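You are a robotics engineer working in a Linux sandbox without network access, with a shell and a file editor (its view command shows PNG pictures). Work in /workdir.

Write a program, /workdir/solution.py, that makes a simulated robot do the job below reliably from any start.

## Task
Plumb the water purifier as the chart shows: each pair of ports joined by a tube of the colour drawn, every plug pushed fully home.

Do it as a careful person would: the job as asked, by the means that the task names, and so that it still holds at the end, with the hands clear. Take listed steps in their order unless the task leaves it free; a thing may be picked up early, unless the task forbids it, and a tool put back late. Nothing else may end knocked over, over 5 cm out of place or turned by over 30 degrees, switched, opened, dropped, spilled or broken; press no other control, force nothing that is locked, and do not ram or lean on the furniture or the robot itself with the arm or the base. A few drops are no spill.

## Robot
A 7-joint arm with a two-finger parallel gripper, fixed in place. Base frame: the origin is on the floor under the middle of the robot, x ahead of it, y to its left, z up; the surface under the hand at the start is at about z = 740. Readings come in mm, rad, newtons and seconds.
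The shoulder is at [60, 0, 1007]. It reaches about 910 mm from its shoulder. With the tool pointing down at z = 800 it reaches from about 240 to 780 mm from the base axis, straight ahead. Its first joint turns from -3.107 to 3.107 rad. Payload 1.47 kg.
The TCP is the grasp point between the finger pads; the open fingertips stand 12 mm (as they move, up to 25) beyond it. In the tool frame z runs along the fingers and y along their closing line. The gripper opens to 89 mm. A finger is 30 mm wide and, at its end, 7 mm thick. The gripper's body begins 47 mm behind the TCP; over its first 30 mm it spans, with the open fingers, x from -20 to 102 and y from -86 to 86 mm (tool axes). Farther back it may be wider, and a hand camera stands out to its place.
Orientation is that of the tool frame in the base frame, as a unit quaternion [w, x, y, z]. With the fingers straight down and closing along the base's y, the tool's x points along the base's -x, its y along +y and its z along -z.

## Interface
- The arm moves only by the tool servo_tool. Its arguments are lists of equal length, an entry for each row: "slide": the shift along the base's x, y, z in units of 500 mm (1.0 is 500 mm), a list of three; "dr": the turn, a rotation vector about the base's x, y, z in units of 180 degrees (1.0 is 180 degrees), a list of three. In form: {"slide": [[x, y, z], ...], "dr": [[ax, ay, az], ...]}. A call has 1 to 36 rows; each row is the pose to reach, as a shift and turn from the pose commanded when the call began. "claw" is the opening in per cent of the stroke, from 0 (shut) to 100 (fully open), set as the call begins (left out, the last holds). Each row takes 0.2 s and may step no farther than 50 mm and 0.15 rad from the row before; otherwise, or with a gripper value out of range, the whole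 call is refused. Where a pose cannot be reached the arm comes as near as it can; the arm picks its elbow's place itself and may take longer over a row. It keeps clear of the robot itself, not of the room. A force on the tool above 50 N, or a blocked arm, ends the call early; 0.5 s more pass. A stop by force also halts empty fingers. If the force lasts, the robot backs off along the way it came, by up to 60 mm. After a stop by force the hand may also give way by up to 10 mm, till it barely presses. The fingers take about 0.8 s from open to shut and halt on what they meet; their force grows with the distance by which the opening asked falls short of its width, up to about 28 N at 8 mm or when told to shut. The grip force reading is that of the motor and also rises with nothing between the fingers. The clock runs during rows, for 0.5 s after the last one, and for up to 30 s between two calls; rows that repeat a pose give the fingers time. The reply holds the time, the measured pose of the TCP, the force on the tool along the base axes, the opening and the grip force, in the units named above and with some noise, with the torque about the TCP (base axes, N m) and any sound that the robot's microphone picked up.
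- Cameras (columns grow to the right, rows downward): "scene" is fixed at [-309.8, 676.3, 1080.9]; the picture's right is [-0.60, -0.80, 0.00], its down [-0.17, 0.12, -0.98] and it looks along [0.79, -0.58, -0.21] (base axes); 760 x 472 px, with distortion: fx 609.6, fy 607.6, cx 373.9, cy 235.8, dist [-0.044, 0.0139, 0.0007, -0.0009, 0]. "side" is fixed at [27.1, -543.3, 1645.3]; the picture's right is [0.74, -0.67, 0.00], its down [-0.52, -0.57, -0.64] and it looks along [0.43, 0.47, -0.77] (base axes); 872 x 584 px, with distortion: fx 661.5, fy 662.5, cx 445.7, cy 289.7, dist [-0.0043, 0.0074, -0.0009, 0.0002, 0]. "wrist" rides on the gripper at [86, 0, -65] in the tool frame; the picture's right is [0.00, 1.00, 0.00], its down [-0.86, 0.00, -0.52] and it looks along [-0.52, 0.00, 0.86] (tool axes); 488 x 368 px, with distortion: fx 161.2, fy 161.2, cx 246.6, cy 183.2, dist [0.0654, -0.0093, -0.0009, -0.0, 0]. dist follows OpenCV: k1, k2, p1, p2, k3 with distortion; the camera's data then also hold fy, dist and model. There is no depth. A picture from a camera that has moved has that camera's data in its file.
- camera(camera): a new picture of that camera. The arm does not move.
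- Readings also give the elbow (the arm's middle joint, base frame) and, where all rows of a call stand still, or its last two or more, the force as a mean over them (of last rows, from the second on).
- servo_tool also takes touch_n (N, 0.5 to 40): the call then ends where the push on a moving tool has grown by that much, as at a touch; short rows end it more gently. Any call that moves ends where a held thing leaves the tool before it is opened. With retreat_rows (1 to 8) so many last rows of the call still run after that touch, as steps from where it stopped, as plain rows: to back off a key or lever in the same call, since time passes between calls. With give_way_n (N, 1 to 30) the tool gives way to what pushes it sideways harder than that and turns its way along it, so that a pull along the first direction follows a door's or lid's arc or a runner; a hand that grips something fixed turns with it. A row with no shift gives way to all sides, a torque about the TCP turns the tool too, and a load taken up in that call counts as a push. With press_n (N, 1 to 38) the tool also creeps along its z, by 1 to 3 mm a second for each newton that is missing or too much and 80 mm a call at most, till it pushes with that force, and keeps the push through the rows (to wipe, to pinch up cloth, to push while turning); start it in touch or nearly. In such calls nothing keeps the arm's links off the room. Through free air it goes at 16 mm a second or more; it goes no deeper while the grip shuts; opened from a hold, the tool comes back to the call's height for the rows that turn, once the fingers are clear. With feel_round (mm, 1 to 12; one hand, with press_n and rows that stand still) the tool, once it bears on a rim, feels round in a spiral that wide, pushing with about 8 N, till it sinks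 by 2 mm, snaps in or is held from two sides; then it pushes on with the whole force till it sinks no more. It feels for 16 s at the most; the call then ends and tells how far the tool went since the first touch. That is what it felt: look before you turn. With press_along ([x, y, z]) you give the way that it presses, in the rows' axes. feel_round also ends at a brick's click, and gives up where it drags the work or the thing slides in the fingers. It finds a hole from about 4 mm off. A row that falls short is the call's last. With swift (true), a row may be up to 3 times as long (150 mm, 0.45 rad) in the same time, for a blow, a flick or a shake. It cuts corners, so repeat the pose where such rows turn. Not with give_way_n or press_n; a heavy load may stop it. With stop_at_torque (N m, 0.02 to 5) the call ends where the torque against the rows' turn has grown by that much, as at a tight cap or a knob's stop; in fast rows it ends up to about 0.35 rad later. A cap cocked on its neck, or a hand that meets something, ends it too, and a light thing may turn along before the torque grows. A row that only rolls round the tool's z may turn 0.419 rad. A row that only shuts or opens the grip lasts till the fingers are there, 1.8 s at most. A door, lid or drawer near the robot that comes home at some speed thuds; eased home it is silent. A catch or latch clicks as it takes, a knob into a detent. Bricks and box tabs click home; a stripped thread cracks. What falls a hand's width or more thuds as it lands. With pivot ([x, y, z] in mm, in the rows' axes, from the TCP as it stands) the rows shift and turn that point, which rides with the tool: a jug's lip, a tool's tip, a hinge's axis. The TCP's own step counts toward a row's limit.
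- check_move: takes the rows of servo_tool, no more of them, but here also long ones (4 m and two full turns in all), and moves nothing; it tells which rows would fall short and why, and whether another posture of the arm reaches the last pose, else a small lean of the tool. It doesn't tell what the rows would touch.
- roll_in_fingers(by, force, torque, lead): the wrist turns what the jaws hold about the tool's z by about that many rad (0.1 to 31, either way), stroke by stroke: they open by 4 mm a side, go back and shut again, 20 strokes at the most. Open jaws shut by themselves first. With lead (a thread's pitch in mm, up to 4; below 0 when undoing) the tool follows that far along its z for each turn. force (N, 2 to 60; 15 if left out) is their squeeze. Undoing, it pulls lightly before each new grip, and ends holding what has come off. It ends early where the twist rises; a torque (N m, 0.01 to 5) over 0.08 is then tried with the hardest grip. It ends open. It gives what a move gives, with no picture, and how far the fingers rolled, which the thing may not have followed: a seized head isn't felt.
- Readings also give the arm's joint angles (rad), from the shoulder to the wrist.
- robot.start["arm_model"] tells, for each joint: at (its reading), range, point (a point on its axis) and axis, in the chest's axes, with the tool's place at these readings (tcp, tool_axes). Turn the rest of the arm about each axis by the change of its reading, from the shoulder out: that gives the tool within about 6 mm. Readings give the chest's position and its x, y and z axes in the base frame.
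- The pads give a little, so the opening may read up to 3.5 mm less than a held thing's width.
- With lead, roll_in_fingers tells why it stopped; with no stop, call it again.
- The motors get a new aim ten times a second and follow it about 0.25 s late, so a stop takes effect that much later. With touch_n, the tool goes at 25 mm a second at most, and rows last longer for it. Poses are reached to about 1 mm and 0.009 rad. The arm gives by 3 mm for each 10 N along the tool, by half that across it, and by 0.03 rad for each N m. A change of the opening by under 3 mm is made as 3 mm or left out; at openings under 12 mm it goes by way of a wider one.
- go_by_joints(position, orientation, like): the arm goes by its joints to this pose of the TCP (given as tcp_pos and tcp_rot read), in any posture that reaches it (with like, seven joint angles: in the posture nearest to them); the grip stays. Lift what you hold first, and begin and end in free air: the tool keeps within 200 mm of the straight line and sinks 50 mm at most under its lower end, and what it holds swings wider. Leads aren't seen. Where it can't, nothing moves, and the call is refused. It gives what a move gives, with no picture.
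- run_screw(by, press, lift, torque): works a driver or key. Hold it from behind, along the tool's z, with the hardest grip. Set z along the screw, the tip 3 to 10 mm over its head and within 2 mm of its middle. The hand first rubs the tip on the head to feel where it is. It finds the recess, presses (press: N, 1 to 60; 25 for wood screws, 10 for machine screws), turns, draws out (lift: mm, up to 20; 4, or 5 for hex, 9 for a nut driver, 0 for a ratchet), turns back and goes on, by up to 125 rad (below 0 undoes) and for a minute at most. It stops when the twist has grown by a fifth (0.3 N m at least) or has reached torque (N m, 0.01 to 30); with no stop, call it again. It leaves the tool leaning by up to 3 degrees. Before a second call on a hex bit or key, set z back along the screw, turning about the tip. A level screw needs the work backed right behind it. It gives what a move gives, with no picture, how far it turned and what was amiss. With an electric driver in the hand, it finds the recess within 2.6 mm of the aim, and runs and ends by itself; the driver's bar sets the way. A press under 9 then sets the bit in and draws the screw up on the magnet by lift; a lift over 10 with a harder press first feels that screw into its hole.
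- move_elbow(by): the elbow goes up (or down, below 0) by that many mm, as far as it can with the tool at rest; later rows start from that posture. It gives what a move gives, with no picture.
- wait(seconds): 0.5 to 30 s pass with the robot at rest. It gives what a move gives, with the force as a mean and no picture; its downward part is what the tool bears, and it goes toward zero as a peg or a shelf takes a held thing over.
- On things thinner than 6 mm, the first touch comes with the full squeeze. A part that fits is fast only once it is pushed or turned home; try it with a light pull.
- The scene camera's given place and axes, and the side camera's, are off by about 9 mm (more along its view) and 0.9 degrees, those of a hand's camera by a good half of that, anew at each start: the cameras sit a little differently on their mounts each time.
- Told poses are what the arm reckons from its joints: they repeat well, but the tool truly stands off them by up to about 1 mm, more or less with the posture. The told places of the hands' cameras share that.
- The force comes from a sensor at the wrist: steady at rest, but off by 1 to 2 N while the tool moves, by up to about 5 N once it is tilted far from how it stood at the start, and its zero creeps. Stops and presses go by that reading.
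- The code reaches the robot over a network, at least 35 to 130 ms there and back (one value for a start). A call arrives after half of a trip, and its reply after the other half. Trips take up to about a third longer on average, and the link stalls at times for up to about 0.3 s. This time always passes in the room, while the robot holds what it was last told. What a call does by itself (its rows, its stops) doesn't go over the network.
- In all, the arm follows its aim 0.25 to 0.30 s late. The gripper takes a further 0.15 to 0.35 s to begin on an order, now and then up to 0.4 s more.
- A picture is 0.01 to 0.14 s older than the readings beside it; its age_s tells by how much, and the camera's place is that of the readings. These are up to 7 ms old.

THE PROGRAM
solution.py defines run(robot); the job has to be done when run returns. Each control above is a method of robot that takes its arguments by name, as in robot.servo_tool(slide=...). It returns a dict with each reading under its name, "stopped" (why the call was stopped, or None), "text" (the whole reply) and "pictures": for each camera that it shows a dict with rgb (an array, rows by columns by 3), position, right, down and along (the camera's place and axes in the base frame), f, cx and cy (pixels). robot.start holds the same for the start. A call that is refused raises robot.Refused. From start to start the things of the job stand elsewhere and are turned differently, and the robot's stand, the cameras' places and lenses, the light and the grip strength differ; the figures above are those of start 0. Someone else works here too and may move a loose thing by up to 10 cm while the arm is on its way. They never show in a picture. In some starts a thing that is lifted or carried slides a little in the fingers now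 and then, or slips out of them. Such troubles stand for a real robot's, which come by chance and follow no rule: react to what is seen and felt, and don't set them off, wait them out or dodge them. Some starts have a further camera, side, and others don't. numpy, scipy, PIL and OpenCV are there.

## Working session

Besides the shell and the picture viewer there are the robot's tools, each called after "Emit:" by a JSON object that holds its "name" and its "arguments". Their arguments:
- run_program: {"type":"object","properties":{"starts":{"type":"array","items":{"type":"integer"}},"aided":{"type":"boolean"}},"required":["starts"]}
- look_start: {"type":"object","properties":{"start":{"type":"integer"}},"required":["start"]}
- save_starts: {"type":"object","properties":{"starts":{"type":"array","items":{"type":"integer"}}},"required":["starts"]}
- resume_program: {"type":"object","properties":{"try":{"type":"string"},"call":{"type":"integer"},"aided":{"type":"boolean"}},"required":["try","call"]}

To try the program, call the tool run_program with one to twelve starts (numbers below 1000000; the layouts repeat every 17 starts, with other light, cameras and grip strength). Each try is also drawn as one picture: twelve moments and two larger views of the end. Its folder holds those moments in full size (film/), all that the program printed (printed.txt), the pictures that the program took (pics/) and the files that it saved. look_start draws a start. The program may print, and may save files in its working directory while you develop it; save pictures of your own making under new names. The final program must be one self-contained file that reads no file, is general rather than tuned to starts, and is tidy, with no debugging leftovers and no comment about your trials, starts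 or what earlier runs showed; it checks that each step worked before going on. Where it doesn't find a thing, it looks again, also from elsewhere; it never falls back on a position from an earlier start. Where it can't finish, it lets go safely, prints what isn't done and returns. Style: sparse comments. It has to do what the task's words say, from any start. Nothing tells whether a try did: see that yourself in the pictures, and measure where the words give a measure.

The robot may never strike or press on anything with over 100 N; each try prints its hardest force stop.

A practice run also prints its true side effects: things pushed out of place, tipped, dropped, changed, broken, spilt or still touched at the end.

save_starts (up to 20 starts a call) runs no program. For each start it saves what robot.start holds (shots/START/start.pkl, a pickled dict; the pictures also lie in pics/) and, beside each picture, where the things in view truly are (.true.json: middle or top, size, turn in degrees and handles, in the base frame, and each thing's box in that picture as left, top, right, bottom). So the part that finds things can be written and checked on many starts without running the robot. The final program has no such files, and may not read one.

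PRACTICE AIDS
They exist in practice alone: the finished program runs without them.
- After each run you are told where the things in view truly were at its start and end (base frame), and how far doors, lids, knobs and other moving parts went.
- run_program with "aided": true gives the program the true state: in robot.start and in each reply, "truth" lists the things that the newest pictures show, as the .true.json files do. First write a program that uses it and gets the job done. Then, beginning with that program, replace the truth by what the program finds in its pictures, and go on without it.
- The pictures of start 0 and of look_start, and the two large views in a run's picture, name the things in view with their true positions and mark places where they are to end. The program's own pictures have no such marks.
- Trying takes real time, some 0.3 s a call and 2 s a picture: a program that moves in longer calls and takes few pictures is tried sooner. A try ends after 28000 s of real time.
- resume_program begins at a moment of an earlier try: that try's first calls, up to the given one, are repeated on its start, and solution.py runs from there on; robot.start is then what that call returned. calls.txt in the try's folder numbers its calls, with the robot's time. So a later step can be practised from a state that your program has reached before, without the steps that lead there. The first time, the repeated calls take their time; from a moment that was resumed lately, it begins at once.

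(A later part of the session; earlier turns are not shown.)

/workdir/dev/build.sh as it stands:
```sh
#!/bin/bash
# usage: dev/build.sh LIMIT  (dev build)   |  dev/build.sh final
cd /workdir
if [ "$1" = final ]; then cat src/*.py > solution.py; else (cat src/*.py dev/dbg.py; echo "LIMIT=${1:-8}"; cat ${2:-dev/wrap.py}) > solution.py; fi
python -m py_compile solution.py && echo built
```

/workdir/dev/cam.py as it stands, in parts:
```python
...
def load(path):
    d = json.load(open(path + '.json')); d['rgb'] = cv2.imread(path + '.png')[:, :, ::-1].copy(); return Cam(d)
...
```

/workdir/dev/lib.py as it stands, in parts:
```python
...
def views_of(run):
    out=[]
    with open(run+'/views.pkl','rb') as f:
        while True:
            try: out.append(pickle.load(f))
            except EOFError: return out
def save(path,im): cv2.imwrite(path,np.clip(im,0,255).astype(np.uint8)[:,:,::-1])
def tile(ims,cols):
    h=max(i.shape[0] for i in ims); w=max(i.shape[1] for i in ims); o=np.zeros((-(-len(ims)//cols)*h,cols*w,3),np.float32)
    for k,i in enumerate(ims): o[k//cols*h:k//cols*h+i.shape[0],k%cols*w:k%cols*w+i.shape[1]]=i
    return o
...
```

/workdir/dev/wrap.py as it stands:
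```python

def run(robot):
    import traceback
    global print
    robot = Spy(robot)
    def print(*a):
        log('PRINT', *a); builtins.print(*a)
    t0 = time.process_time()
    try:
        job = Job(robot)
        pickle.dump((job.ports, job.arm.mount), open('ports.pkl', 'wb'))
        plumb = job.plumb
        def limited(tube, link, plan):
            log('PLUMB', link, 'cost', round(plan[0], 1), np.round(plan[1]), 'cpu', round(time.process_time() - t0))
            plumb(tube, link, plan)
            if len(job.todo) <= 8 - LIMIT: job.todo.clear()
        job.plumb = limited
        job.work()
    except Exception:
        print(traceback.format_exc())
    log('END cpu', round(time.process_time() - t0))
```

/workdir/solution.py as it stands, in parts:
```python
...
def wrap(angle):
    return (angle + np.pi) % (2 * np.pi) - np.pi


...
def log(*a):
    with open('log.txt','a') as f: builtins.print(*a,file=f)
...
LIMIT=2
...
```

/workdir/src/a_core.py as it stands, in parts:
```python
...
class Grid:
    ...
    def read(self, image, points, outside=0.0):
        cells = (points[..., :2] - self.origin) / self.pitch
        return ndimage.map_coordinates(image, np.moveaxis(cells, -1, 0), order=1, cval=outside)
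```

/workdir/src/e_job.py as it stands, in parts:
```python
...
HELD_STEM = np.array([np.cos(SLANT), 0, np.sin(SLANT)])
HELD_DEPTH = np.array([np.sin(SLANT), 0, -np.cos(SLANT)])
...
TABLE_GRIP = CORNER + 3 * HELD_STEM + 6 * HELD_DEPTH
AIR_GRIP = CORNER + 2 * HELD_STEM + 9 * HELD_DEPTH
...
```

```bash
cd /workdir; cut -c1-230 runs/017_start32/log.txt | sed -n 18,150p
```

```text
18 survey servo 4  t 21.8 [463.7, -347.5, 946.5] F [-0.1, 0.3, -0.1] w 0.0 q [1.38, -1.02, -1.59, 1.58, -0.81, 1.59, -1.76]
19 survey pic
20 go servo 14 {'claw': 100} t 28.3 [477.5, -258.4, 974.6] F [0.0, 0.2, -0.3] w 88.8 q [0.77, -0.19, -1.21, 2.14, -0.42, 0.93, 0.97]
21 go servo 3 {'claw': 100} t 29.6 [479.7, -244.1, 974.9] F [0.0, -0.2, -0.3] w 88.8 q [0.74, -0.05, -1.15, 2.07, -0.32, 1.02, 1.35]
22 repose go_by 0  t 31.8 [480.0, -243.8, 975.1] F [0.1, -0.1, -0.2] w 88.8 q [-0.18, -0.02, -0.25, 2.08, -0.27, 1.01, 1.32]
23 view_side pic
24 in_reach check would fall short: row 17, 18, 19, 20, 21 (row 17: joint 2, 7 at its end (1 is at the shoulder); short by 4.0 mm and 0.489 rad; another posture of the arm reaches the last pose)
25 in_reach check would fall short: row 18, 19, 20, 21, 22 (row 18: joint 2, 7 at its end (1 is at the shoulder); short by 4.0 mm and 0.489 rad; another posture of the arm reaches the last pose)
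26 in_reach check would fall short: row 18, 19, 20, 21, 22 (row 18: joint 2, 7 at its end (1 is at the shoulder); short by 4.0 mm and 0.489 rad; another posture of the arm reaches the last pose)
27 in_reach check would fall short: row 19, 20, 21, 22, 23 (row 19: joint 2, 7 at its end (1 is at the shoulder); short by 4.0 mm and 0.489 rad; another posture of the arm reaches the last pose)
28 in_reach check would fall short: row 33, 34 (row 33: joint 2, 7 at its end (1 is at the shoulder); short by 6.0 mm and 0.733 rad; another posture of the arm reaches the last pose)
29 in_reach check would fall short: row 33, 34 (row 33: joint 2, 7 at its end (1 is at the shoulder); short by 6.0 mm and 0.733 rad; another posture of the arm reaches the last pose)
30 in_reach check would fall short: row 34, 35 (row 34: joint 2, 7 at its end (1 is at the shoulder); short by 6.0 mm and 0.733 rad; another posture of the arm reaches the last pose)
31 in_reach check would fall short: row 34, 35 (row 34: joint 2, 7 at its end (1 is at the shoulder); short by 6.0 mm and 0.733 rad; another posture of the arm reaches the last pose)
32 in_reach check every row is in reach
33 in_reach check would fall short: row 19, 20 (row 19: joint 2, 7 at its end (1 is at the shoulder); short by 8.0 mm and 0.768 rad; another posture of the arm reaches the last pose)
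34 in_reach check would fall short: row 20, 21 (row 20: joint 2, 7 at its end (1 is at the shoulder); short by 8.0 mm and 0.768 rad; another posture of the arm reaches the last pose)
35 in_reach check would fall short: row 20, 21 (row 20: joint 2, 7 at its end (1 is at the shoulder); short by 8.0 mm and 0.768 rad; another posture of the arm reaches the last pose)
36 in_reach check would fall short: row 21, 22 (row 21: joint 2, 7 at its end (1 is at the shoulder); short by 8.0 mm and 0.768 rad; another posture of the arm reaches the last pose)
37 in_reach check would fall short: row 19, 20 (row 19: joint 2, 7 at its end (1 is at the shoulder); short by 8.0 mm and 0.768 rad; another posture of the arm reaches the last pose)
38 in_reach check would fall short: row 20, 21 (row 20: joint 2, 7 at its end (1 is at the shoulder); short by 8.0 mm and 0.768 rad; another posture of the arm reaches the last pose)
39 in_reach check would fall short: row 20, 21 (row 20: joint 2, 7 at its end (1 is at the shoulder); short by 8.0 mm and 0.768 rad; another posture of the arm reaches the last pose)
40 in_reach check would fall short: row 21, 22 (row 21: joint 2, 7 at its end (1 is at the shoulder); short by 8.0 mm and 0.768 rad; another posture of the arm reaches the last pose)
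41 in_reach check every row is in reach
PLUMB ('blue', 'MEMBRANE OUT', 'TASTE IN') cost 3.8 [ 755. -308.  747.] cpu 7
42 go servo 12 {'claw': 33.78378378378378} t 40.2 [700.2, -298.9, 818.8] F [0.1, -0.1, -0.1] w 29.6 q [-0.98, 0.85, 0.59, 1.88, 0.0, -0.28, -0.59]
43 find_again pic
44 go servo 2 {'claw': 33.78378378378378} t 41.5 [742.5, -305.0, 791.5] F [0.1, -0.3, 0.2] w 29.6 q [-0.85, 0.99, 0.52, 1.66, 0.02, -0.23, -0.59]
45 close_on servo 4 {'touch_n': 5} t 43.0 [742.4, -305.1, 769.1] F [-0.1, -0.1, -0.1] w 29.6 q [-0.85, 1.05, 0.52, 1.63, 0.0, -0.26, -0.6]
46 close_on servo 1 {'claw': 0} t 44.5 [742.3, -305.1, 769.0] F [0.0, -0.1, -0.2] w 13.7 q [-0.85, 1.05, 0.52, 1.63, 0.0, -0.26, -0.6]
47 go servo 27  t 50.6 [506.0, -70.0, 861.5] F [-0.2, -0.6, -1.3] w 14.0 q [-0.26, 0.33, 0.43, 2.04, -0.78, 1.29, -0.69]
48 slid pic
49 go servo 1  t 51.7 [506.5, -70.5, 853.9] F [-0.1, -0.4, -0.8] w 14.0 q [-0.26, 0.34, 0.42, 2.04, -0.79, 1.28, -0.67]
50 seat servo 6 {'touch_n': 4} t 53.8 [507.6, -70.6, 845.0] F [0.8, -0.7, -0.1] w 14.0 q [-0.26, 0.36, 0.42, 2.04, -0.8, 1.27, -0.66] stopped in row 6: the force on the tool changed by as much as was asked; the commanded pose now 
51 seat servo 4 {'press_n': 20, 'feel_round': 5} t 61.9 [507.2, -68.8, 837.0] F [0.1, -1.4, -0.2] w 13.7 q [-0.21, 0.39, 0.4, 2.05, -0.87, 1.28, -0.62] the tool went since the first touch: [-0.2, 1.5, -7.0] stopped in row 4: it sa
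52 seat servo 4 {'press_n': 2} t 63.4 [507.7, -68.8, 837.0] F [-0.5, -0.8, 2.2] w 13.7 q [-0.21, 0.4, 0.4, 2.04, -0.86, 1.3, -0.63]
53 push_home servo 1 {'claw': 29.27927927927928} t 64.8 [507.7, -69.0, 836.1] F [-0.1, -0.4, -0.7] w 25.6 q [-0.21, 0.39, 0.4, 2.05, -0.86, 1.29, -0.63]
54 push_home servo 5  t 66.5 [502.3, -79.7, 864.3] F [-0.1, -0.3, -0.5] w 25.6 q [-0.44, 0.14, 0.42, 2.2, -0.51, 0.95, -1.01]
55 push_home servo 1 {'claw': 0} t 68.0 [502.7, -80.2, 864.4] F [1.4, -1.0, -0.5] w 5.2 q [-0.44, 0.14, 0.42, 2.2, -0.51, 0.95, -1.01]
56 push_home servo 14 {'press_n': 38, 'give_way_n': 1} t 71.5 [504.9, -79.0, 854.9] F [-0.8, -0.6, 37.1] w 5.2 q [-0.4, 0.2, 0.41, 2.17, -0.59, 1.0, -0.92] heard: snap
57 push_home servo 5 {'press_n': 3, 'give_way_n': 1} t 73.2 [502.5, -79.7, 857.1] F [2.9, -0.1, 4.7] w 5.2 q [-0.4, 0.19, 0.41, 2.17, -0.59, 1.01, -0.93]
58 let_go servo 1 {'claw': 33.78378378378378} t 75.5 [499.9, -81.2, 853.7] F [0.0, -0.3, -0.6] w 30.0 q [-0.4, 0.19, 0.4, 2.18, -0.59, 1.0, -0.92]
59 let_go servo 1  t 76.4 [507.6, -50.1, 875.3] F [-0.3, -0.4, -1.0] w 30.0 q [-0.35, 0.18, 0.44, 2.13, -0.55, 1.08, -0.9]
60 go servo 7 {'claw': 100} t 78.7 [445.9, -262.6, 1035.1] F [0.2, 0.1, -0.2] w 88.8 q [-0.67, 0.0, -0.01, 1.83, 0.17, 1.37, -1.99]
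61 find_free_end pic
62 go servo 13  t 82.2 [472.4, -193.4, 980.3] F [0.3, -0.5, -0.6] w 88.8 q [-1.57, -0.81, 1.27, 2.44, 0.15, 0.62, 1.05]
63 go servo 4  t 83.7 [476.3, -182.3, 961.5] F [-0.3, -0.5, -0.8] w 88.8 q [-1.82, -0.99, 1.5, 2.18, 0.18, 0.99, 1.4]
64 second_plug pic
65 go servo 3  t 85.2 [459.5, -250.7, 941.9] F [-0.5, -0.1, -0.3] w 88.8 q [-2.01, -0.66, 1.49, 2.21, 0.25, 0.88, 1.17]
66 second_plug pic
67 go servo 3 {'claw': 67.56756756756756} t 86.8 [454.6, -262.5, 899.5] F [-0.1, 0.0, -0.4] w 60.1 q [-2.11, -0.71, 1.62, 2.26, 0.27, 0.75, 1.2]
68 second_plug servo 1 {'claw': 0} t 88.7 [454.9, -262.1, 899.6] F [-0.2, -0.4, -0.6] w 13.7 q [-2.1, -0.71, 1.62, 2.26, 0.27, 0.75, 1.2]
69 go servo 25  t 94.4 [596.1, -114.0, 943.3] F [0.0, -0.3, -1.0] w 14.0 q [-2.67, -0.66, 2.38, 1.39, 0.05, 1.5, -1.03]
70 go servo 9  t 96.9 [573.2, -75.8, 861.0] F [0.3, -0.5, -0.6] w 14.0 q [-2.38, -0.55, 2.39, 1.9, -0.37, 1.02, -1.13]
71 slid pic
72 go servo 1  t 98.0 [573.4, -75.7, 849.5] F [0.3, -0.6, -0.8] w 13.7 q [-2.38, -0.58, 2.4, 1.9, -0.36, 1.0, -1.12]
73 seat servo 6 {'touch_n': 4} t 100.0 [574.3, -74.9, 841.3] F [0.6, -0.3, -0.2] w 13.7 q [-2.39, -0.6, 2.4, 1.9, -0.35, 0.98, -1.12] stopped in row 6: the force on the tool changed by as much as was asked; the commanded pose now 
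74 seat servo 4 {'press_n': 20, 'feel_round': 5} t 104.5 [575.8, -74.2, 834.3] F [0.5, -0.6, -0.7] w 13.7 q [-2.38, -0.65, 2.39, 1.86, -0.31, 1.02, -1.12] the tool went since the first touch: [1.4, 0.7, -6.2] stopped in row 4: it 
75 seat servo 4 {'press_n': 2} t 105.9 [575.4, -74.1, 834.3] F [-1.2, 0.1, 2.5] w 13.7 q [-2.38, -0.65, 2.39, 1.87, -0.32, 1.01, -1.1]
76 push_home servo 1 {'claw': 29.27927927927928} t 107.4 [575.6, -75.0, 833.3] F [-0.3, -0.5, -0.7] w 25.6 q [-2.38, -0.65, 2.39, 1.87, -0.32, 1.0, -1.1]
77 push_home servo 4  t 108.9 [572.2, -81.3, 864.5] F [0.4, 0.0, -0.7] w 25.6 q [-2.52, -0.41, 2.42, 1.97, -0.11, 0.9, -1.37]
78 push_home servo 1 {'claw': 0} t 110.4 [572.4, -82.2, 864.7] F [0.5, -0.3, -0.4] w 4.8 q [-2.52, -0.41, 2.42, 1.97, -0.11, 0.9, -1.37]
79 push_home servo 14 {'press_n': 38, 'give_way_n': 1} t 112.5 [574.1, -82.1, 858.4] F [-1.5, -0.4, 5.0] w 4.8 q [-2.5, -0.44, 2.4, 1.96, -0.1, 0.89, -1.36] heard: snap stopped in row 8: the force on the tool passed its limit at 5
80 push_home servo 5 {'press_n': 3, 'give_way_n': 1} t 114.2 [574.3, -82.0, 858.7] F [-0.8, -0.6, 3.5] w 4.8 q [-2.5, -0.44, 2.4, 1.95, -0.1, 0.91, -1.37]
81 let_go servo 1 {'claw': 33.78378378378378} t 116.1 [574.3, -82.5, 856.9] F [-0.2, -0.3, -0.5] w 30.0 q [-2.5, -0.45, 2.4, 1.95, -0.09, 0.9, -1.38]
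82 let_go servo 1  t 117.2 [579.3, -50.0, 878.8] F [-0.1, -0.3, -0.6] w 30.0 q [-2.43, -0.42, 2.39, 1.91, -0.1, 0.98, -1.33]
83 go servo 15 {'claw': 100} t 120.9 [486.7, -229.9, 974.7] F [0.0, -0.1, -0.2] w 88.8 q [-2.37, 0.09, 1.97, 2.09, -0.3, 1.0, 1.16]
84 go servo 2 {'claw': 100} t 122.0 [479.5, -243.9, 975.2] F [0.0, -0.1, -0.5] w 88.8 q [-2.38, 0.05, 1.96, 2.07, -0.33, 1.02, 1.36]
85 repose go_by 0  t 125.2 [479.8, -243.6, 975.5] F [-0.1, -0.2, -0.3] w 88.8 q [-0.58, -0.02, 0.15, 2.08, -0.26, 1.0, 1.31]
86 view_side pic
87 in_reach check every row is in reach
88 in_reach check every row is in reach
PLUMB ('white', 'SEDIMENT OUT', 'CARBON IN') cost 15.0 [ 584. -230.  747.] cpu 10
89 go servo 14 {'claw': 34.909909909909906} t 131.2 [531.6, -247.8, 818.7] F [0.0, 0.0, 0.1] w 30.8 q [0.07, 0.46, -0.81, 2.24, 1.73, 0.99, -2.34]
90 find_again pic
91 go servo 2 {'claw': 34.909909909909906} t 132.5 [573.6, -233.8, 791.0] F [-0.3, 0.1, 0.2] w 30.8 q [0.07, 0.59, -0.72, 2.15, 1.86, 0.96, -2.34]
92 close_on servo 4 {'touch_n': 5} t 134.1 [573.9, -232.7, 769.0] F [0.0, 0.2, 0.1] w 30.8 q [0.04, 0.65, -0.7, 2.14, 1.91, 0.97, -2.38]
93 close_on servo 1 {'claw': 0} t 135.5 [573.5, -233.2, 769.1] F [-0.6, 0.5, 2.3] w 13.7 q [0.04, 0.65, -0.7, 2.14, 1.91, 0.98, -2.38]
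94 go servo 26  t 141.4 [366.6, -64.2, 861.2] F [0.1, -0.2, -1.2] w 14.0 q [1.89, 0.8, -1.69, 2.6, 0.18, 0.96, -1.36]
95 slid pic
96 go servo 1  t 142.5 [366.8, -64.7, 852.4] F [-0.1, -0.3, -1.0] w 14.0 q [1.87, 0.8, -1.66, 2.6, 0.18, 0.93, -1.34]
97 seat servo 6 {'touch_n': 4} t 144.3 [367.3, -64.2, 845.9] F [0.4, -0.6, -0.6] w 14.0 q [1.85, 0.79, -1.63, 2.6, 0.19, 0.92, -1.33] stopped in row 6: the force on the tool changed by as much as was asked; the commanded pose now 
98 seat servo 4 {'press_n': 20, 'feel_round': 5} t 151.7 [369.3, -62.3, 835.3] F [0.1, -1.0, -0.8] w 13.7 q [1.75, 0.87, -1.46, 2.53, 0.14, 0.98, -1.24] the tool went since the first touch: [1.3, 1.9, -10.1] stopped in row 4: it s
99 seat servo 4 {'press_n': 2} t 153.1 [369.3, -62.3, 835.2] F [-0.6, -0.5, 2.5] w 13.7 q [1.75, 0.87, -1.45, 2.53, 0.14, 0.98, -1.24]
100 push_home servo 1 {'claw': 29.27927927927928} t 154.6 [368.9, -62.2, 834.2] F [-0.1, -0.6, -0.8] w 25.6 q [1.75, 0.88, -1.46, 2.54, 0.15, 0.96, -1.23]
101 push_home servo 6  t 156.5 [364.2, -74.4, 865.1] F [0.0, -0.4, -0.3] w 25.6 q [2.03, 0.63, -2.04, 2.68, 0.28, 0.88, -1.58]
102 push_home servo 1 {'claw': 0} t 158.0 [364.4, -74.5, 864.8] F [0.5, -0.6, -0.5] w 4.8 q [2.03, 0.63, -2.04, 2.68, 0.28, 0.87, -1.58]
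103 push_home servo 14 {'press_n': 38, 'give_way_n': 1} t 161.5 [365.5, -73.0, 855.0] F [-1.0, 0.2, 39.1] w 4.8 q [1.98, 0.64, -1.93, 2.68, 0.25, 0.84, -1.5] heard: snap
104 push_home servo 5 {'press_n': 3, 'give_way_n': 1} t 163.2 [363.2, -73.6, 858.3] F [3.0, 0.2, 5.3] w 4.8 q [1.98, 0.65, -1.95, 2.68, 0.25, 0.87, -1.52]
105 let_go servo 1 {'claw': 33.78378378378378} t 165.5 [360.1, -74.9, 855.8] F [-0.1, -0.3, -0.4] w 30.0 q [1.99, 0.65, -1.95, 2.69, 0.25, 0.86, -1.51]
106 let_go servo 1  t 166.4 [369.8, -43.7, 877.8] F [0.3, -0.4, -0.5] w 30.0 q [2.06, 0.7, -1.96, 2.62, 0.27, 0.98, -1.47]
107 go servo 7 {'claw': 100} t 168.5 [305.6, -257.1, 1035.0] F [0.2, 0.0, 0.0] w 88.4 q [1.71, 0.39, -2.7, 2.17, 0.3, 1.44, -2.35]
108 repose go_by 0  t 172.5 [306.3, -256.8, 1035.1] F [0.0, 0.0, -0.1] w 88.4 q [-0.85, -0.34, -0.04, 2.17, 0.13, 1.41, -2.19]
109 find_free_end pic
110 go servo 15  t 176.5 [340.4, -192.1, 978.7] F [0.0, -0.7, -1.2] w 88.4 q [-1.22, -0.97, 0.88, 2.72, 0.16, 0.82, 1.01]
111 go servo 4  t 178.0 [324.7, -169.5, 966.7] F [-0.2, -0.6, -0.8] w 88.4 q [-1.36, -1.1, 1.17, 2.62, 0.15, 1.06, 1.41]
112 second_plug pic
113 go servo 3  t 179.5 [298.7, -235.6, 945.4] F [-0.4, -0.7, -0.4] w 88.4 q [-1.47, -0.83, 0.9, 2.67, 0.21, 0.89, 1.1]
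114 second_plug pic
115 go servo 4 {'claw': 67.56756756756756} t 181.3 [292.7, -251.1, 894.8] F [0.0, -0.4, -0.5] w 60.5 q [-1.56, -0.72, 1.02, 2.75, 0.19, 0.69, 1.17]
116 second_plug servo 1 {'claw': 0} t 183.0 [292.4, -251.2, 894.6] F [0.0, -0.5, -0.6] w 14.0 q [-1.56, -0.72, 1.02, 2.75, 0.2, 0.68, 1.17]
117 go servo 26  t 188.9 [456.4, -120.2, 946.2] F [0.3, -0.2, -1.1] w 14.0 q [-0.87, 0.05, 0.76, 2.06, -0.37, 1.34, -0.75]
118 go servo 11  t 192.0 [429.2, -69.0, 860.6] F [0.4, -0.7, -0.8] w 14.0 q [-0.86, -0.11, 1.0, 2.54, -0.81, 0.91, -0.9]
119 slid pic
120 go servo 1  t 193.0 [429.3, -69.1, 851.8] F [0.4, -0.6, -0.7] w 14.0 q [-0.87, -0.07, 1.01, 2.54, -0.86, 0.92, -0.85]
121 seat servo 6 {'touch_n': 4} t 194.9 [430.1, -69.7, 842.1] F [0.8, -1.9, 1.9] w 14.0 q [-0.87, -0.01, 1.02, 2.53, -0.92, 0.93, -0.79]
122 seat servo 4 {'press_n': 20, 'feel_round': 5} t 198.5 [430.7, -69.9, 831.0] F [1.8, -1.6, -6.0] w 14.0 q [-0.85, 0.08, 1.01, 2.51, -1.01, 1.0, -0.71] the tool went since the first touch: [0.6, 0.6, -7.8] stopped in row 4: it s
123 seat servo 4 {'press_n': 2} t 200.0 [430.8, -69.8, 830.8] F [-1.1, -0.9, 1.9] w 14.0 q [-0.84, 0.09, 1.0, 2.51, -1.02, 1.01, -0.7]
124 push_home servo 1 {'claw': 29.27927927927928} t 201.5 [431.1, -69.9, 829.9] F [0.0, -0.7, -0.8] w 25.6 q [-0.84, 0.09, 1.0, 2.51, -1.02, 1.0, -0.7]
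125 push_home servo 5  t 203.2 [430.1, -76.3, 864.9] F [0.0, -0.5, -0.6] w 25.6 q [-0.8, -0.22, 0.75, 2.57, -0.3, 0.71, -1.45]
126 push_home servo 1 {'claw': 0} t 204.5 [430.0, -76.7, 864.9] F [1.4, 0.3, -0.6] w 5.2 q [-0.8, -0.22, 0.74, 2.58, -0.3, 0.71, -1.46]
127 push_home servo 14 {'press_n': 38, 'give_way_n': 1} t 208.0 [433.0, -74.2, 854.9] F [-0.6, 0.9, 37.3] w 4.8 q [-0.83, -0.14, 0.83, 2.54, -0.5, 0.76, -1.24] heard: snap
128 push_home servo 5 {'press_n': 3, 'give_way_n': 1} t 209.7 [429.7, -74.4, 860.1] F [3.9, 0.5, 4.8] w 5.2 q [-0.81, -0.18, 0.81, 2.56, -0.46, 0.75, -1.28]
129 let_go servo 1 {'claw': 33.78378378378378} t 212.0 [427.1, -74.9, 856.6] F [0.0, -0.3, -0.7] w 30.0 q [-0.81, -0.19, 0.8, 2.58, -0.47, 0.73, -1.27]
130 let_go servo 1  t 212.8 [425.1, -42.9, 878.6] F [0.1, 0.0, -0.5] w 30.0 q [-0.72, -0.27, 0.81, 2.56, -0.34, 0.81, -1.3]
131 rise servo 3  t 214.3 [425.4, -42.7, 973.2] F [0.0, -0.5, -0.6] w 30.0 q [-0.64, -0.45, 0.69, 2.42, -0.18, 1.06, -1.52]
END cpu 11
```

View /workdir/runs/017_start32/film.png

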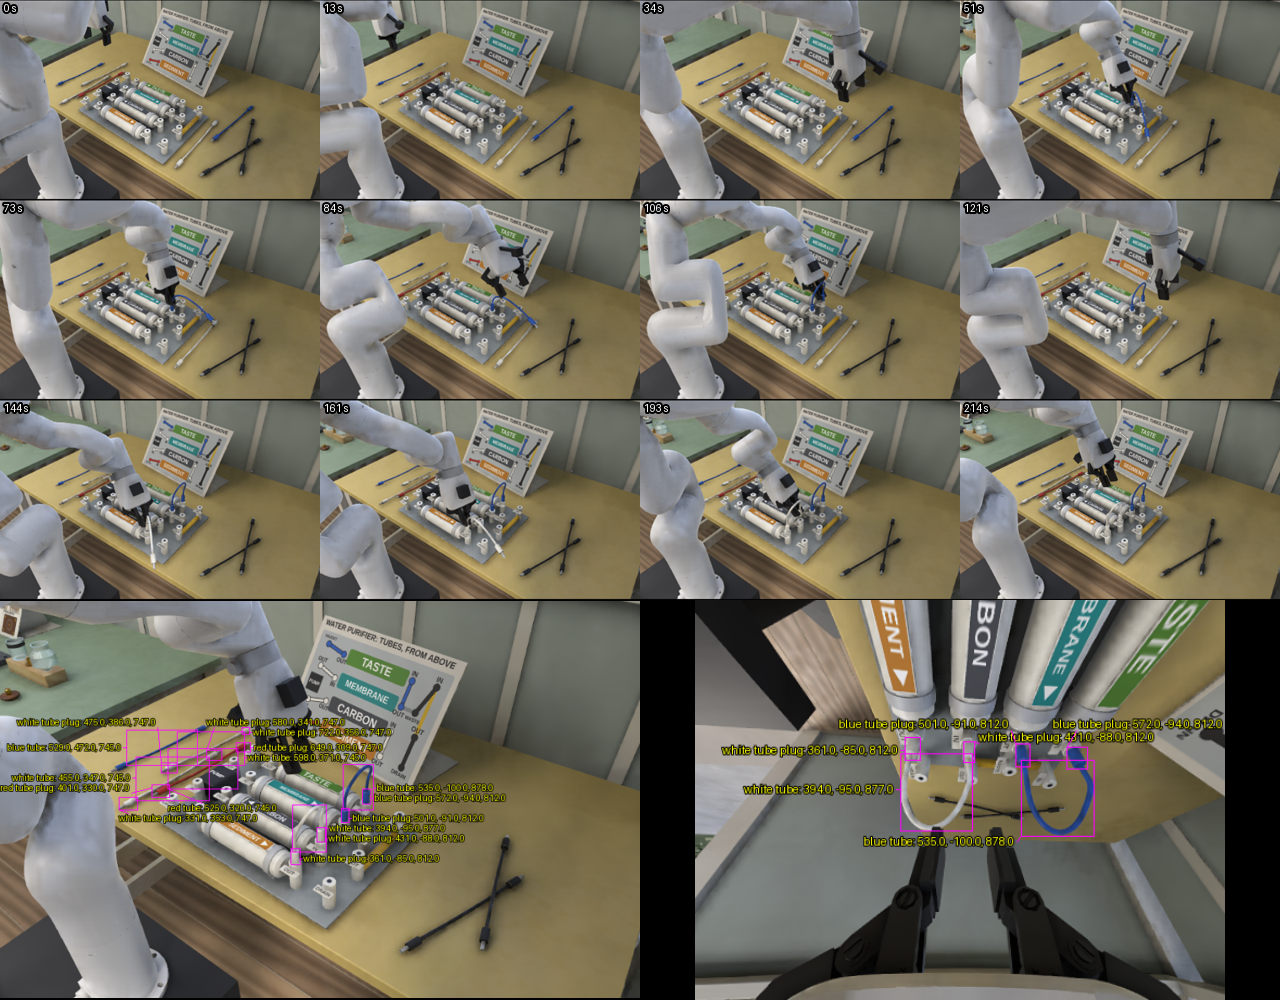

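```bash
cd /workdir
cat > dev/lg.sh <<'E'
#!/bin/bash
# compact log view: lg.sh run from to
grep -v "in_reach" /workdir/runs/$1/log.txt | awk -v a=${2:-0} -v b=${3:-9999} '{if ($1+0>0) n=$1+0; if (n>=a && n<=b) print}' | sed -e "s/ servo / /; s/{'claw': \([0-9]*\)[.0-9]*}/c\1/; s/, /,/g; s/the force on the tool changed by as much as was asked.*/touch/; s/the tool went since the first touch/went/; s/'//g" | cut -c1-${W:-200}
E
chmod +x dev/lg.sh; W=170 dev/lg.sh 017_start20 23 125
```

```text
23 go 2 c100 t 31.8 [558.3,-320.8,974.7] F [0.4,0.3,-0.2] w 88.8 q [1.96,-0.44,-2.3,1.64,-0.6,1.16,1.36]
24 repose go_by 0  t 35.3 [558.4,-321.2,974.5] F [0.3,0.4,0.0] w 88.8 q [-0.48,0.31,-0.02,1.66,-0.24,1.05,1.14]
25 view_side pic
PLUMB (black,DRAIN,RESTRICTOR OUT) cost 3.0 [ 594. -474.  747.] cpu 8
62 go 12 c33 t 44.0 [539.6,-478.9,818.4] F [-0.3,-0.5,0.8] w 30.5 q [-1.56,0.9,0.78,1.71,0.57,0.41,-1.71]
63 find_again pic
64 go 2 c33 t 45.2 [581.8,-474.6,790.6] F [-0.2,-0.4,0.5] w 30.5 q [-1.43,1.0,0.74,1.6,0.55,0.36,-1.68]
65 close_on 4 {touch_n: 5} t 46.7 [582.0,-475.5,769.0] F [-0.2,-0.7,0.5] w 30.5 q [-1.42,1.05,0.74,1.57,0.54,0.34,-1.71]
66 close_on 1 c0 t 48.0 [582.1,-475.4,768.9] F [-0.2,-0.6,0.6] w 13.7 q [-1.42,1.05,0.74,1.57,0.54,0.34,-1.71]
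67 go 26  t 53.8 [434.4,-222.4,861.6] F [0.4,0.5,-0.8] w 13.7 q [-0.46,0.09,0.21,2.37,-0.95,0.94,-0.92]
68 slid pic
69 go 1  t 54.7 [433.8,-222.8,854.7] F [0.2,0.4,-0.7] w 13.7 q [-0.46,0.1,0.21,2.37,-0.96,0.93,-0.9]
70 seat 6 {touch_n: 4} t 56.8 [434.1,-223.4,845.7] F [0.8,-0.1,-0.6] w 13.7 q [-0.46,0.12,0.2,2.37,-0.99,0.92,-0.87] stopped in row 6: touch
71 seat 4 {press_n: 20,feel_round: 5} t 74.0 [437.3,-220.0,840.4] F [-7.6,0.6,9.7] w 14.0 q [-0.43,0.15,0.19,2.35,-1.0,0.93,-0.86] went: [2.4,3.4,-3.0]
72 seat 4 {press_n: 2} t 75.4 [437.0,-220.2,840.6] F [-5.1,-0.5,2.6] w 14.0 q [-0.44,0.14,0.19,2.36,-0.99,0.92,-0.86]
73 push_home 1 c29 t 77.2 [439.8,-219.2,841.0] F [0.4,0.2,-0.4] w 25.5 q [-0.43,0.14,0.19,2.37,-1.01,0.9,-0.84] heard: thud,thud
74 push_home 4  t 78.6 [431.0,-233.8,864.6] F [0.1,0.4,-0.3] w 25.5 q [-0.56,0.02,0.13,2.38,-0.52,0.74,-1.4]
75 push_home 1 c0 t 79.8 [431.3,-234.2,864.8] F [0.4,0.3,-0.2] w 0.0 q [-0.56,0.02,0.13,2.37,-0.52,0.74,-1.4]
PRINT retrying: the plug is not in its port
76 recover 1 c36 t 81.2 [431.4,-234.1,864.8] F [0.5,0.2,-0.2] w 31.9 q [-0.56,0.02,0.13,2.37,-0.52,0.74,-1.4]
77 recover 1  t 82.0 [436.9,-211.0,873.1] F [0.3,0.3,-0.5] w 31.9 q [-0.53,-0.01,0.15,2.38,-0.5,0.78,-1.37]
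78 rise 3  t 83.2 [436.5,-211.1,971.6] F [0.6,0.3,-0.6] w 31.9 q [-0.5,-0.17,0.14,2.25,-0.37,1.04,-1.52]
79 go 13 c100 t 86.6 [553.2,-400.7,974.3] F [0.1,0.5,-0.6] w 88.8 q [-0.47,0.45,-0.22,1.47,-0.03,1.07,0.68]
80 go 2 c100 t 87.6 [562.5,-414.8,974.7] F [0.3,0.6,0.0] w 88.8 q [-0.47,0.52,-0.22,1.38,-0.09,1.1,0.92]
81 view_side pic
PLUMB (black,DRAIN,RESTRICTOR OUT) cost 1.2 [ 735. -423.  747.] cpu 10
84 go 12 c33 t 92.5 [680.1,-426.6,818.1] F [-0.2,-0.4,0.7] w 29.7 q [-1.24,1.06,0.78,1.49,0.29,0.24,-1.32]
85 find_again pic
86 go 2 c33 t 93.8 [723.1,-423.4,790.5] F [-0.5,-0.4,0.8] w 29.7 q [-1.09,1.18,0.71,1.28,0.27,0.25,-1.26]
87 close_on 4 {touch_n: 5} t 95.2 [722.7,-422.9,768.2] F [-0.2,-0.4,0.7] w 29.7 q [-1.08,1.23,0.72,1.26,0.26,0.23,-1.29]
88 close_on 1 c0 t 96.7 [722.6,-423.0,768.2] F [-0.2,-0.4,0.7] w 13.7 q [-1.08,1.23,0.71,1.26,0.26,0.23,-1.29]
89 go 27  t 102.7 [428.7,-222.3,860.8] F [0.6,0.3,-1.0] w 13.7 q [-0.58,-0.02,0.26,2.51,-1.12,0.73,-1.02]
90 slid pic
91 go 1  t 103.6 [428.7,-222.3,853.3] F [0.6,0.3,-0.5] w 13.7 q [-0.58,-0.0,0.26,2.51,-1.14,0.72,-0.99]
92 seat 6 {touch_n: 4} t 105.6 [429.2,-223.0,844.6] F [0.8,0.0,0.7] w 13.7 q [-0.58,0.03,0.26,2.51,-1.18,0.72,-0.96] stopped in row 6: touch
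93 seat 4 {press_n: 20,feel_round: 5} t 113.0 [430.8,-223.1,837.5] F [0.5,0.5,0.4] w 13.7 q [-0.55,0.07,0.26,2.48,-1.21,0.77,-0.89] went: [1.6,-0.2,-6.5] stopped in row 4
94 seat 4 {press_n: 2} t 114.4 [430.7,-222.8,837.4] F [-2.0,2.1,3.2] w 13.7 q [-0.55,0.07,0.26,2.49,-1.21,0.78,-0.88]
95 push_home 1 c29 t 116.2 [431.5,-223.6,837.0] F [0.6,0.3,-0.3] w 25.5 q [-0.55,0.07,0.26,2.49,-1.21,0.76,-0.88]
96 push_home 5  t 117.8 [429.2,-232.8,864.4] F [0.3,0.5,-0.4] w 25.5 q [-0.63,-0.04,0.16,2.46,-0.53,0.62,-1.63]
97 push_home 1 c0 t 119.2 [428.9,-232.6,864.7] F [0.7,0.1,-0.3] w 4.8 q [-0.63,-0.04,0.16,2.46,-0.53,0.62,-1.63]
98 push_home 14 {press_n: 38,give_way_n: 1} t 122.7 [430.0,-230.1,853.8] F [-0.6,1.2,37.3] w 4.8 q [-0.61,-0.02,0.17,2.48,-0.73,0.58,-1.42] heard: snap
99 push_home 5 {press_n: 3,give_way_n: 1} t 124.3 [427.9,-229.5,857.2] F [3.8,-0.3,6.0] w 4.8 q [-0.61,-0.02,0.17,2.47,-0.69,0.62,-1.46]
100 let_go 1 c33 t 126.6 [424.4,-229.3,852.1] F [0.5,0.4,-0.2] w 30.0 q [-0.61,-0.02,0.17,2.48,-0.7,0.62,-1.46]
101 let_go 1  t 127.6 [423.7,-196.8,874.3] F [0.4,0.3,-0.4] w 30.0 q [-0.56,-0.12,0.2,2.52,-0.61,0.68,-1.46]
102 go 7 c100 t 130.4 [436.1,-424.1,1035.2] F [-0.3,0.0,0.1] w 88.8 q [-0.76,0.46,-0.19,1.22,0.18,1.61,-2.55]
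103 find_free_end pic
104 go 13  t 134.7 [422.1,-353.1,984.2] F [0.5,0.3,-0.3] w 88.8 q [-1.42,-0.27,0.65,2.53,-0.29,0.16,0.6]
105 go 5  t 136.3 [418.6,-335.9,964.4] F [0.3,0.2,-0.5] w 88.8 q [-1.97,-0.58,1.36,2.41,-0.38,0.48,1.44]
106 second_plug pic
107 go 3  t 138.5 [412.6,-406.9,943.2] F [0.4,0.2,-0.4] w 88.8 q [-2.64,-0.25,1.84,2.15,-0.23,0.62,1.09]
108 second_plug pic
PRINT retrying: no way to bend the tube to its second port
109 recover 1 c100 t 139.8 [412.7,-406.4,943.3] F [0.3,0.3,-0.3] w 88.8 q [-2.64,-0.26,1.85,2.15,-0.23,0.64,1.09]
110 recover 1  t 140.7 [411.7,-415.8,965.7] F [0.4,0.4,-0.5] w 88.8 q [-2.63,-0.24,1.82,2.1,-0.24,0.69,1.06]
111 rise 1  t 141.7 [411.7,-415.5,971.6] F [0.5,0.3,-0.4] w 88.8 q [-2.63,-0.21,1.83,2.09,-0.28,0.71,1.08]
112 go 14 c100 t 145.1 [412.4,-401.8,1026.1] F [0.2,0.7,-0.1] w 88.8 q [-1.9,0.93,1.66,1.5,-0.8,1.68,-1.53]
113 go 3 c100 t 146.5 [435.7,-423.3,1034.5] F [-0.3,-0.1,0.1] w 88.8 q [-1.64,0.98,1.56,1.16,-0.85,1.86,-1.99]
114 repose go_by 0  t 149.1 [436.2,-423.6,1035.0] F [-0.3,0.1,0.0] w 88.8 q [-0.9,0.46,0.01,1.22,0.1,1.61,-2.5]
115 find_free_end pic
116 go 13  t 152.6 [421.6,-352.5,983.0] F [0.0,-0.4,-0.2] w 88.8 q [-1.5,-0.3,0.74,2.54,-0.16,0.14,0.49]
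117 go 5  t 154.2 [417.8,-336.0,965.5] F [0.2,0.1,-0.4] w 88.8 q [-2.0,-0.69,1.38,2.42,-0.15,0.46,1.27]
118 second_plug pic
119 go 3  t 155.7 [411.9,-407.1,945.6] F [0.0,0.0,-0.7] w 88.8 q [-2.57,-0.32,1.76,2.16,-0.12,0.61,1.0]
120 second_plug pic
PRINT retrying: no way to bend the tube to its second port
121 recover 1 c100 t 156.8 [412.3,-406.9,945.6] F [0.3,0.4,-0.4] w 88.8 q [-2.57,-0.32,1.76,2.16,-0.12,0.61,1.0]
122 recover 1  t 157.6 [411.4,-415.5,968.9] F [0.2,0.2,-0.5] w 88.8 q [-2.55,-0.3,1.72,2.11,-0.13,0.67,0.97]
123 rise 1  t 158.4 [411.6,-415.5,972.1] F [0.3,0.3,-0.4] w 88.8 q [-2.54,-0.3,1.71,2.1,-0.13,0.68,0.97]
124 go 13 c100 t 161.7 [432.0,-423.2,1026.7] F [-0.3,0.2,-0.2] w 88.8 q [-1.7,0.7,1.22,1.33,-0.44,1.57,-1.74]
125 go 3 c100 t 162.9 [436.1,-423.4,1035.3] F [-0.3,0.1,0.0] w 88.8 q [-1.59,0.75,1.22,1.19,-0.55,1.71,-2.13]
```

```bash
cd /workdir && cat > tmp/t3.py <<'E'
exec(open('dev/lib.py').read())
for r in sorted(glob.glob(sys.argv[1])):
    ports,mount=pickle.load(open(r+'/ports.pkl','rb'))[:2]
    L=views_of(r); prev=None
    for l in L:
        if l['tag']=='slid':
            R=Rotation.from_quat(np.roll(l['rot'],-1)).as_matrix(); tcp=np.array(l['tcp'])
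            grip=TABLE_GRIP if prev=='find_again' else AIR_GRIP
            P=[t for t in l['truth'] if 'plug' in t['name']] if l['truth'] else []
            if P:
                t=min(P,key=lambda t:np.linalg.norm(np.array(t['middle'])-tcp))
                q=R.T@(np.array(t['middle'])-tcp)-grip-7.5*HELD_STEM
                if np.linalg.norm(q)<30: print(r[-7:],l['n'],prev[:6],t['name'],'along %.1f depth %.1f y %.1f'%(q@HELD_STEM,q@HELD_DEPTH,q[1]),t['size'],t.get('turn'))
                else: print(r[-7:],l['n'],prev[:6],'no truth',len(l['truth']))
        else: prev=l['tag']
print(t)
E
python tmp/t3.py 'runs/017_*'; W=170 dev/lg.sh 017_start31 23 100 | grep -E "seat|push_home 14|PRINT|PLUMB|heard"; W=170 dev/lg.sh 017_start29 | grep -E "seat|push_home 14|PRINT|PLUMB|heard"
```

```text
PLUMB (black,DRAIN,RESTRICTOR OUT) cost 1.9 [ 788. -363.  747.] cpu 6
36 seat 6 {touch_n: 4} t 50.5 [422.6,-127.5,844.2] F [-0.2,-0.8,1.3] w 13.7 q [-0.71,-0.06,0.67,2.58,-1.0,0.82,-0.87] stopped in row 6: touch
37 seat 4 {press_n: 20,feel_round: 5} t 67.7 [423.3,-125.2,839.9] F [-8.4,-2.5,10.8] w 14.1 q [-0.67,-0.03,0.65,2.58,-1.03,0.84,-0.85] went: [0.8,2.3,-3.7]
38 seat 4 {press_n: 2} t 69.1 [423.2,-125.5,840.2] F [-6.1,-3.2,2.0] w 14.1 q [-0.67,-0.04,0.64,2.58,-1.02,0.82,-0.86]
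39 push_home 1 c29 t 70.9 [426.9,-123.0,841.2] F [-0.1,-0.4,0.2] w 25.5 q [-0.67,-0.04,0.64,2.58,-1.03,0.81,-0.86] heard: thud
PRINT retrying: the plug is not in its port
PLUMB (blue,MEMBRANE OUT,TASTE IN) cost 0.6 [ 724. -240.  747.] cpu 8
58 seat 6 {touch_n: 4} t 100.0 [558.1,-46.9,841.7] F [0.2,-1.9,3.3] w 13.7 q [-0.34,0.42,0.56,2.03,-1.03,1.18,-0.8]
59 seat 4 {press_n: 20,feel_round: 5} t 105.7 [558.7,-46.0,833.6] F [0.3,-1.6,1.0] w 13.7 q [-0.27,0.47,0.53,2.0,-1.09,1.25,-0.73] went: [0.4,1.1,-7.8] stopped in row 4: 
60 seat 4 {press_n: 2} t 107.1 [558.7,-45.9,833.6] F [0.1,-1.2,1.0] w 13.7 q [-0.27,0.47,0.53,2.0,-1.09,1.25,-0.72]
64 push_home 14 {press_n: 38,give_way_n: 1} t 113.5 [560.6,-54.9,860.8] F [-3.3,-0.9,4.5] w 4.8 q [-0.53,0.3,0.6,2.06,-0.7,0.96,-1.12] stopped in row 8: the force on the 
69 push_home 14 {press_n: 38,give_way_n: 1} t 121.5 [559.5,-54.5,858.0] F [-0.8,-0.4,4.5] w 4.8 q [-0.51,0.3,0.58,2.06,-0.72,0.96,-1.09] heard: snap stopped in row 10: th
PRINT retrying: no way to bend the tube to its second port
98 seat 6 {touch_n: 4} t 167.7 [625.7,-46.5,841.3] F [1.8,-2.1,3.1] w 14.1 q [-0.51,0.67,0.82,1.81,-1.25,1.31,-0.86]
99 seat 4 {press_n: 20,feel_round: 5} t 170.7 [626.5,-46.0,833.9] F [1.1,-0.9,1.7] w 14.1 q [-0.48,0.69,0.79,1.79,-1.26,1.33,-0.85] went: [0.7,0.2,-6.2] stopped in row 4:
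100 seat 4 {press_n: 2} t 172.1 [626.5,-46.0,833.9] F [-0.4,-1.0,3.3] w 14.1 q [-0.48,0.69,0.79,1.78,-1.26,1.33,-0.85]
PLUMB (white,SEDIMENT OUT,CARBON IN) cost 0.0 [ 563. -204.  747.] cpu 6
34 seat 6 {touch_n: 4} t 51.2 [484.8,-17.7,842.1] F [-0.6,-0.4,0.0] w 13.6 q [0.09,0.18,0.17,2.3,-0.86,1.03,-0.78]
35 seat 4 {press_n: 20,feel_round: 5} t 57.4 [486.2,-16.9,828.5] F [-0.2,-0.5,0.2] w 13.6 q [0.14,0.26,0.17,2.27,-0.95,1.11,-0.67] went: [0.3,0.2,-10.3] stopped in row 4:
36 seat 4 {press_n: 2} t 58.8 [486.2,-17.0,828.5] F [-1.3,-1.2,3.8] w 13.6 q [0.14,0.26,0.17,2.27,-0.95,1.11,-0.67]
40 push_home 14 {press_n: 38,give_way_n: 1} t 66.5 [486.9,-26.5,854.1] F [-2.0,1.0,38.0] w 4.9 q [-0.01,0.06,0.13,2.36,-0.62,0.84,-1.06] heard: snap
57 seat 6 {touch_n: 4} t 97.1 [558.1,-17.1,841.4] F [1.5,-1.5,2.9] w 13.6 q [-0.66,0.76,1.1,1.89,-1.23,1.59,-0.58]
58 seat 4 {press_n: 20,feel_round: 5} t 103.1 [560.0,-13.8,832.3] F [0.6,-0.7,0.5] w 13.6 q [-0.53,0.8,1.02,1.82,-1.24,1.67,-0.56] went: [1.8,2.9,-8.4] stopped in row 4: 
59 seat 4 {press_n: 2} t 104.5 [559.5,-13.7,832.3] F [-3.0,0.5,1.5] w 13.6 q [-0.54,0.79,1.02,1.84,-1.25,1.66,-0.55]
63 push_home 14 {press_n: 38,give_way_n: 1} t 112.2 [559.7,-21.1,853.6] F [-2.7,-0.5,38.7] w 4.9 q [-0.87,0.71,1.21,1.92,-1.08,1.41,-0.7] heard: snap
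PLUMB (blue,MEMBRANE OUT,TASTE IN) cost 7.2 [ 651. -197.  747.] cpu 10
102 seat 6 {touch_n: 4} t 143.4 [630.7,-8.3,843.1] F [0.8,-0.7,0.8] w 13.6 q [0.15,0.69,0.1,1.5,-0.71,1.36,-0.84] stopped in row 6: touch
103 seat 4 {press_n: 20,feel_round: 5} t 154.3 [630.9,-7.9,835.1] F [-0.6,-1.1,1.4] w 13.6 q [0.18,0.72,0.08,1.49,-0.75,1.38,-0.83] went: [-0.3,0.5,-5.8] stopped in row 4
104 seat 4 {press_n: 2} t 155.7 [630.8,-7.9,835.1] F [-1.4,-0.9,3.3] w 13.6 q [0.18,0.72,0.08,1.49,-0.75,1.37,-0.83]
108 push_home 14 {press_n: 38,give_way_n: 1} t 164.4 [629.8,-16.2,853.3] F [0.1,0.0,35.7] w 5.2 q [-0.02,0.55,0.16,1.65,-0.53,1.13,-1.0] heard: snap
PRINT retrying: no way to bend the tube to its second port
PRINT retrying: no way to bend the tube to its second port
PRINT retrying: no way to bend the tube to its second port
PRINT retrying: no way to bend the tube to its second portTraceback (most recent call last):
  File "/workdir/tmp/t3.py", line 11, in <module>
    t=min(P,key=lambda t:np.linalg.norm(np.array(t['middle'])-tcp))
  File "/workdir/tmp/t3.py", line 11, in <lambda>
    t=min(P,key=lambda t:np.linalg.norm(np.array(t['middle'])-tcp))
                                                 ~^^^^^^^^^^
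KeyError: 'middle'
```

```bash
cd /workdir && python - <<'E'
exec(open('dev/lib.py').read())
L=views_of('runs/017_start20')
for l in L:
    if l['tag']=='slid':
        print(l['n'],len(l['truth'])); print(l['truth'][:3]); print([t.get('what',t.get('name')) for t in l['truth']]); break
ims=[]
for r in ('runs/017_start20','runs/017_start31','runs/017_start32','runs/017_start29'):
    S=[l for l in views_of(r) if l['tag']=='slid']
    for l in S[:3]:
        im=cv2.resize(l['pic']['rgb'][130:280,172:322],None,fx=2.2,fy=2.2,interpolation=cv2.INTER_CUBIC); cv2.putText(im,r[-2:]+' '+str(l['n']),(5,15),0,.5,(255,0,255)); ims.append(im)
save('tmp/a.png',tile(ims,4))
E
```

```text
68 16
[{'name': 'red tube', 'centre': [481.0, 220.0, 745.0], 'corners': [[375.0, 227.0, 747.0], [375.0, 227.0, 747.0], [587.0, 212.0, 747.0], [587.0, 212.0, 747.0]], 'top_z': 747.0}, {'name': 'red tube plug', 'centre': [357.0, 228.0, 747.0], 'size': [14.0, 14.0, 41.0], 'yaw': -94.0, 'tilt': 90, 'foot_top_z': [740.0, 754.0]}, {'name': 'red tube plug', 'centre': [605.0, 211.0, 747.0], 'size': [14.0, 14.0, 41.0], 'yaw': -94.0, 'tilt': 90, 'foot_top_z': [740.0, 754.0]}]
['red tube', 'red tube plug', 'red tube plug', 'white tube', 'white tube plug', 'white tube plug', 'white tube', 'white tube plug', 'white tube plug', 'white tube', 'white tube plug', 'white tube plug', 'blue tube', 'blue tube plug', 'blue tube plug', 'blue tube']
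```

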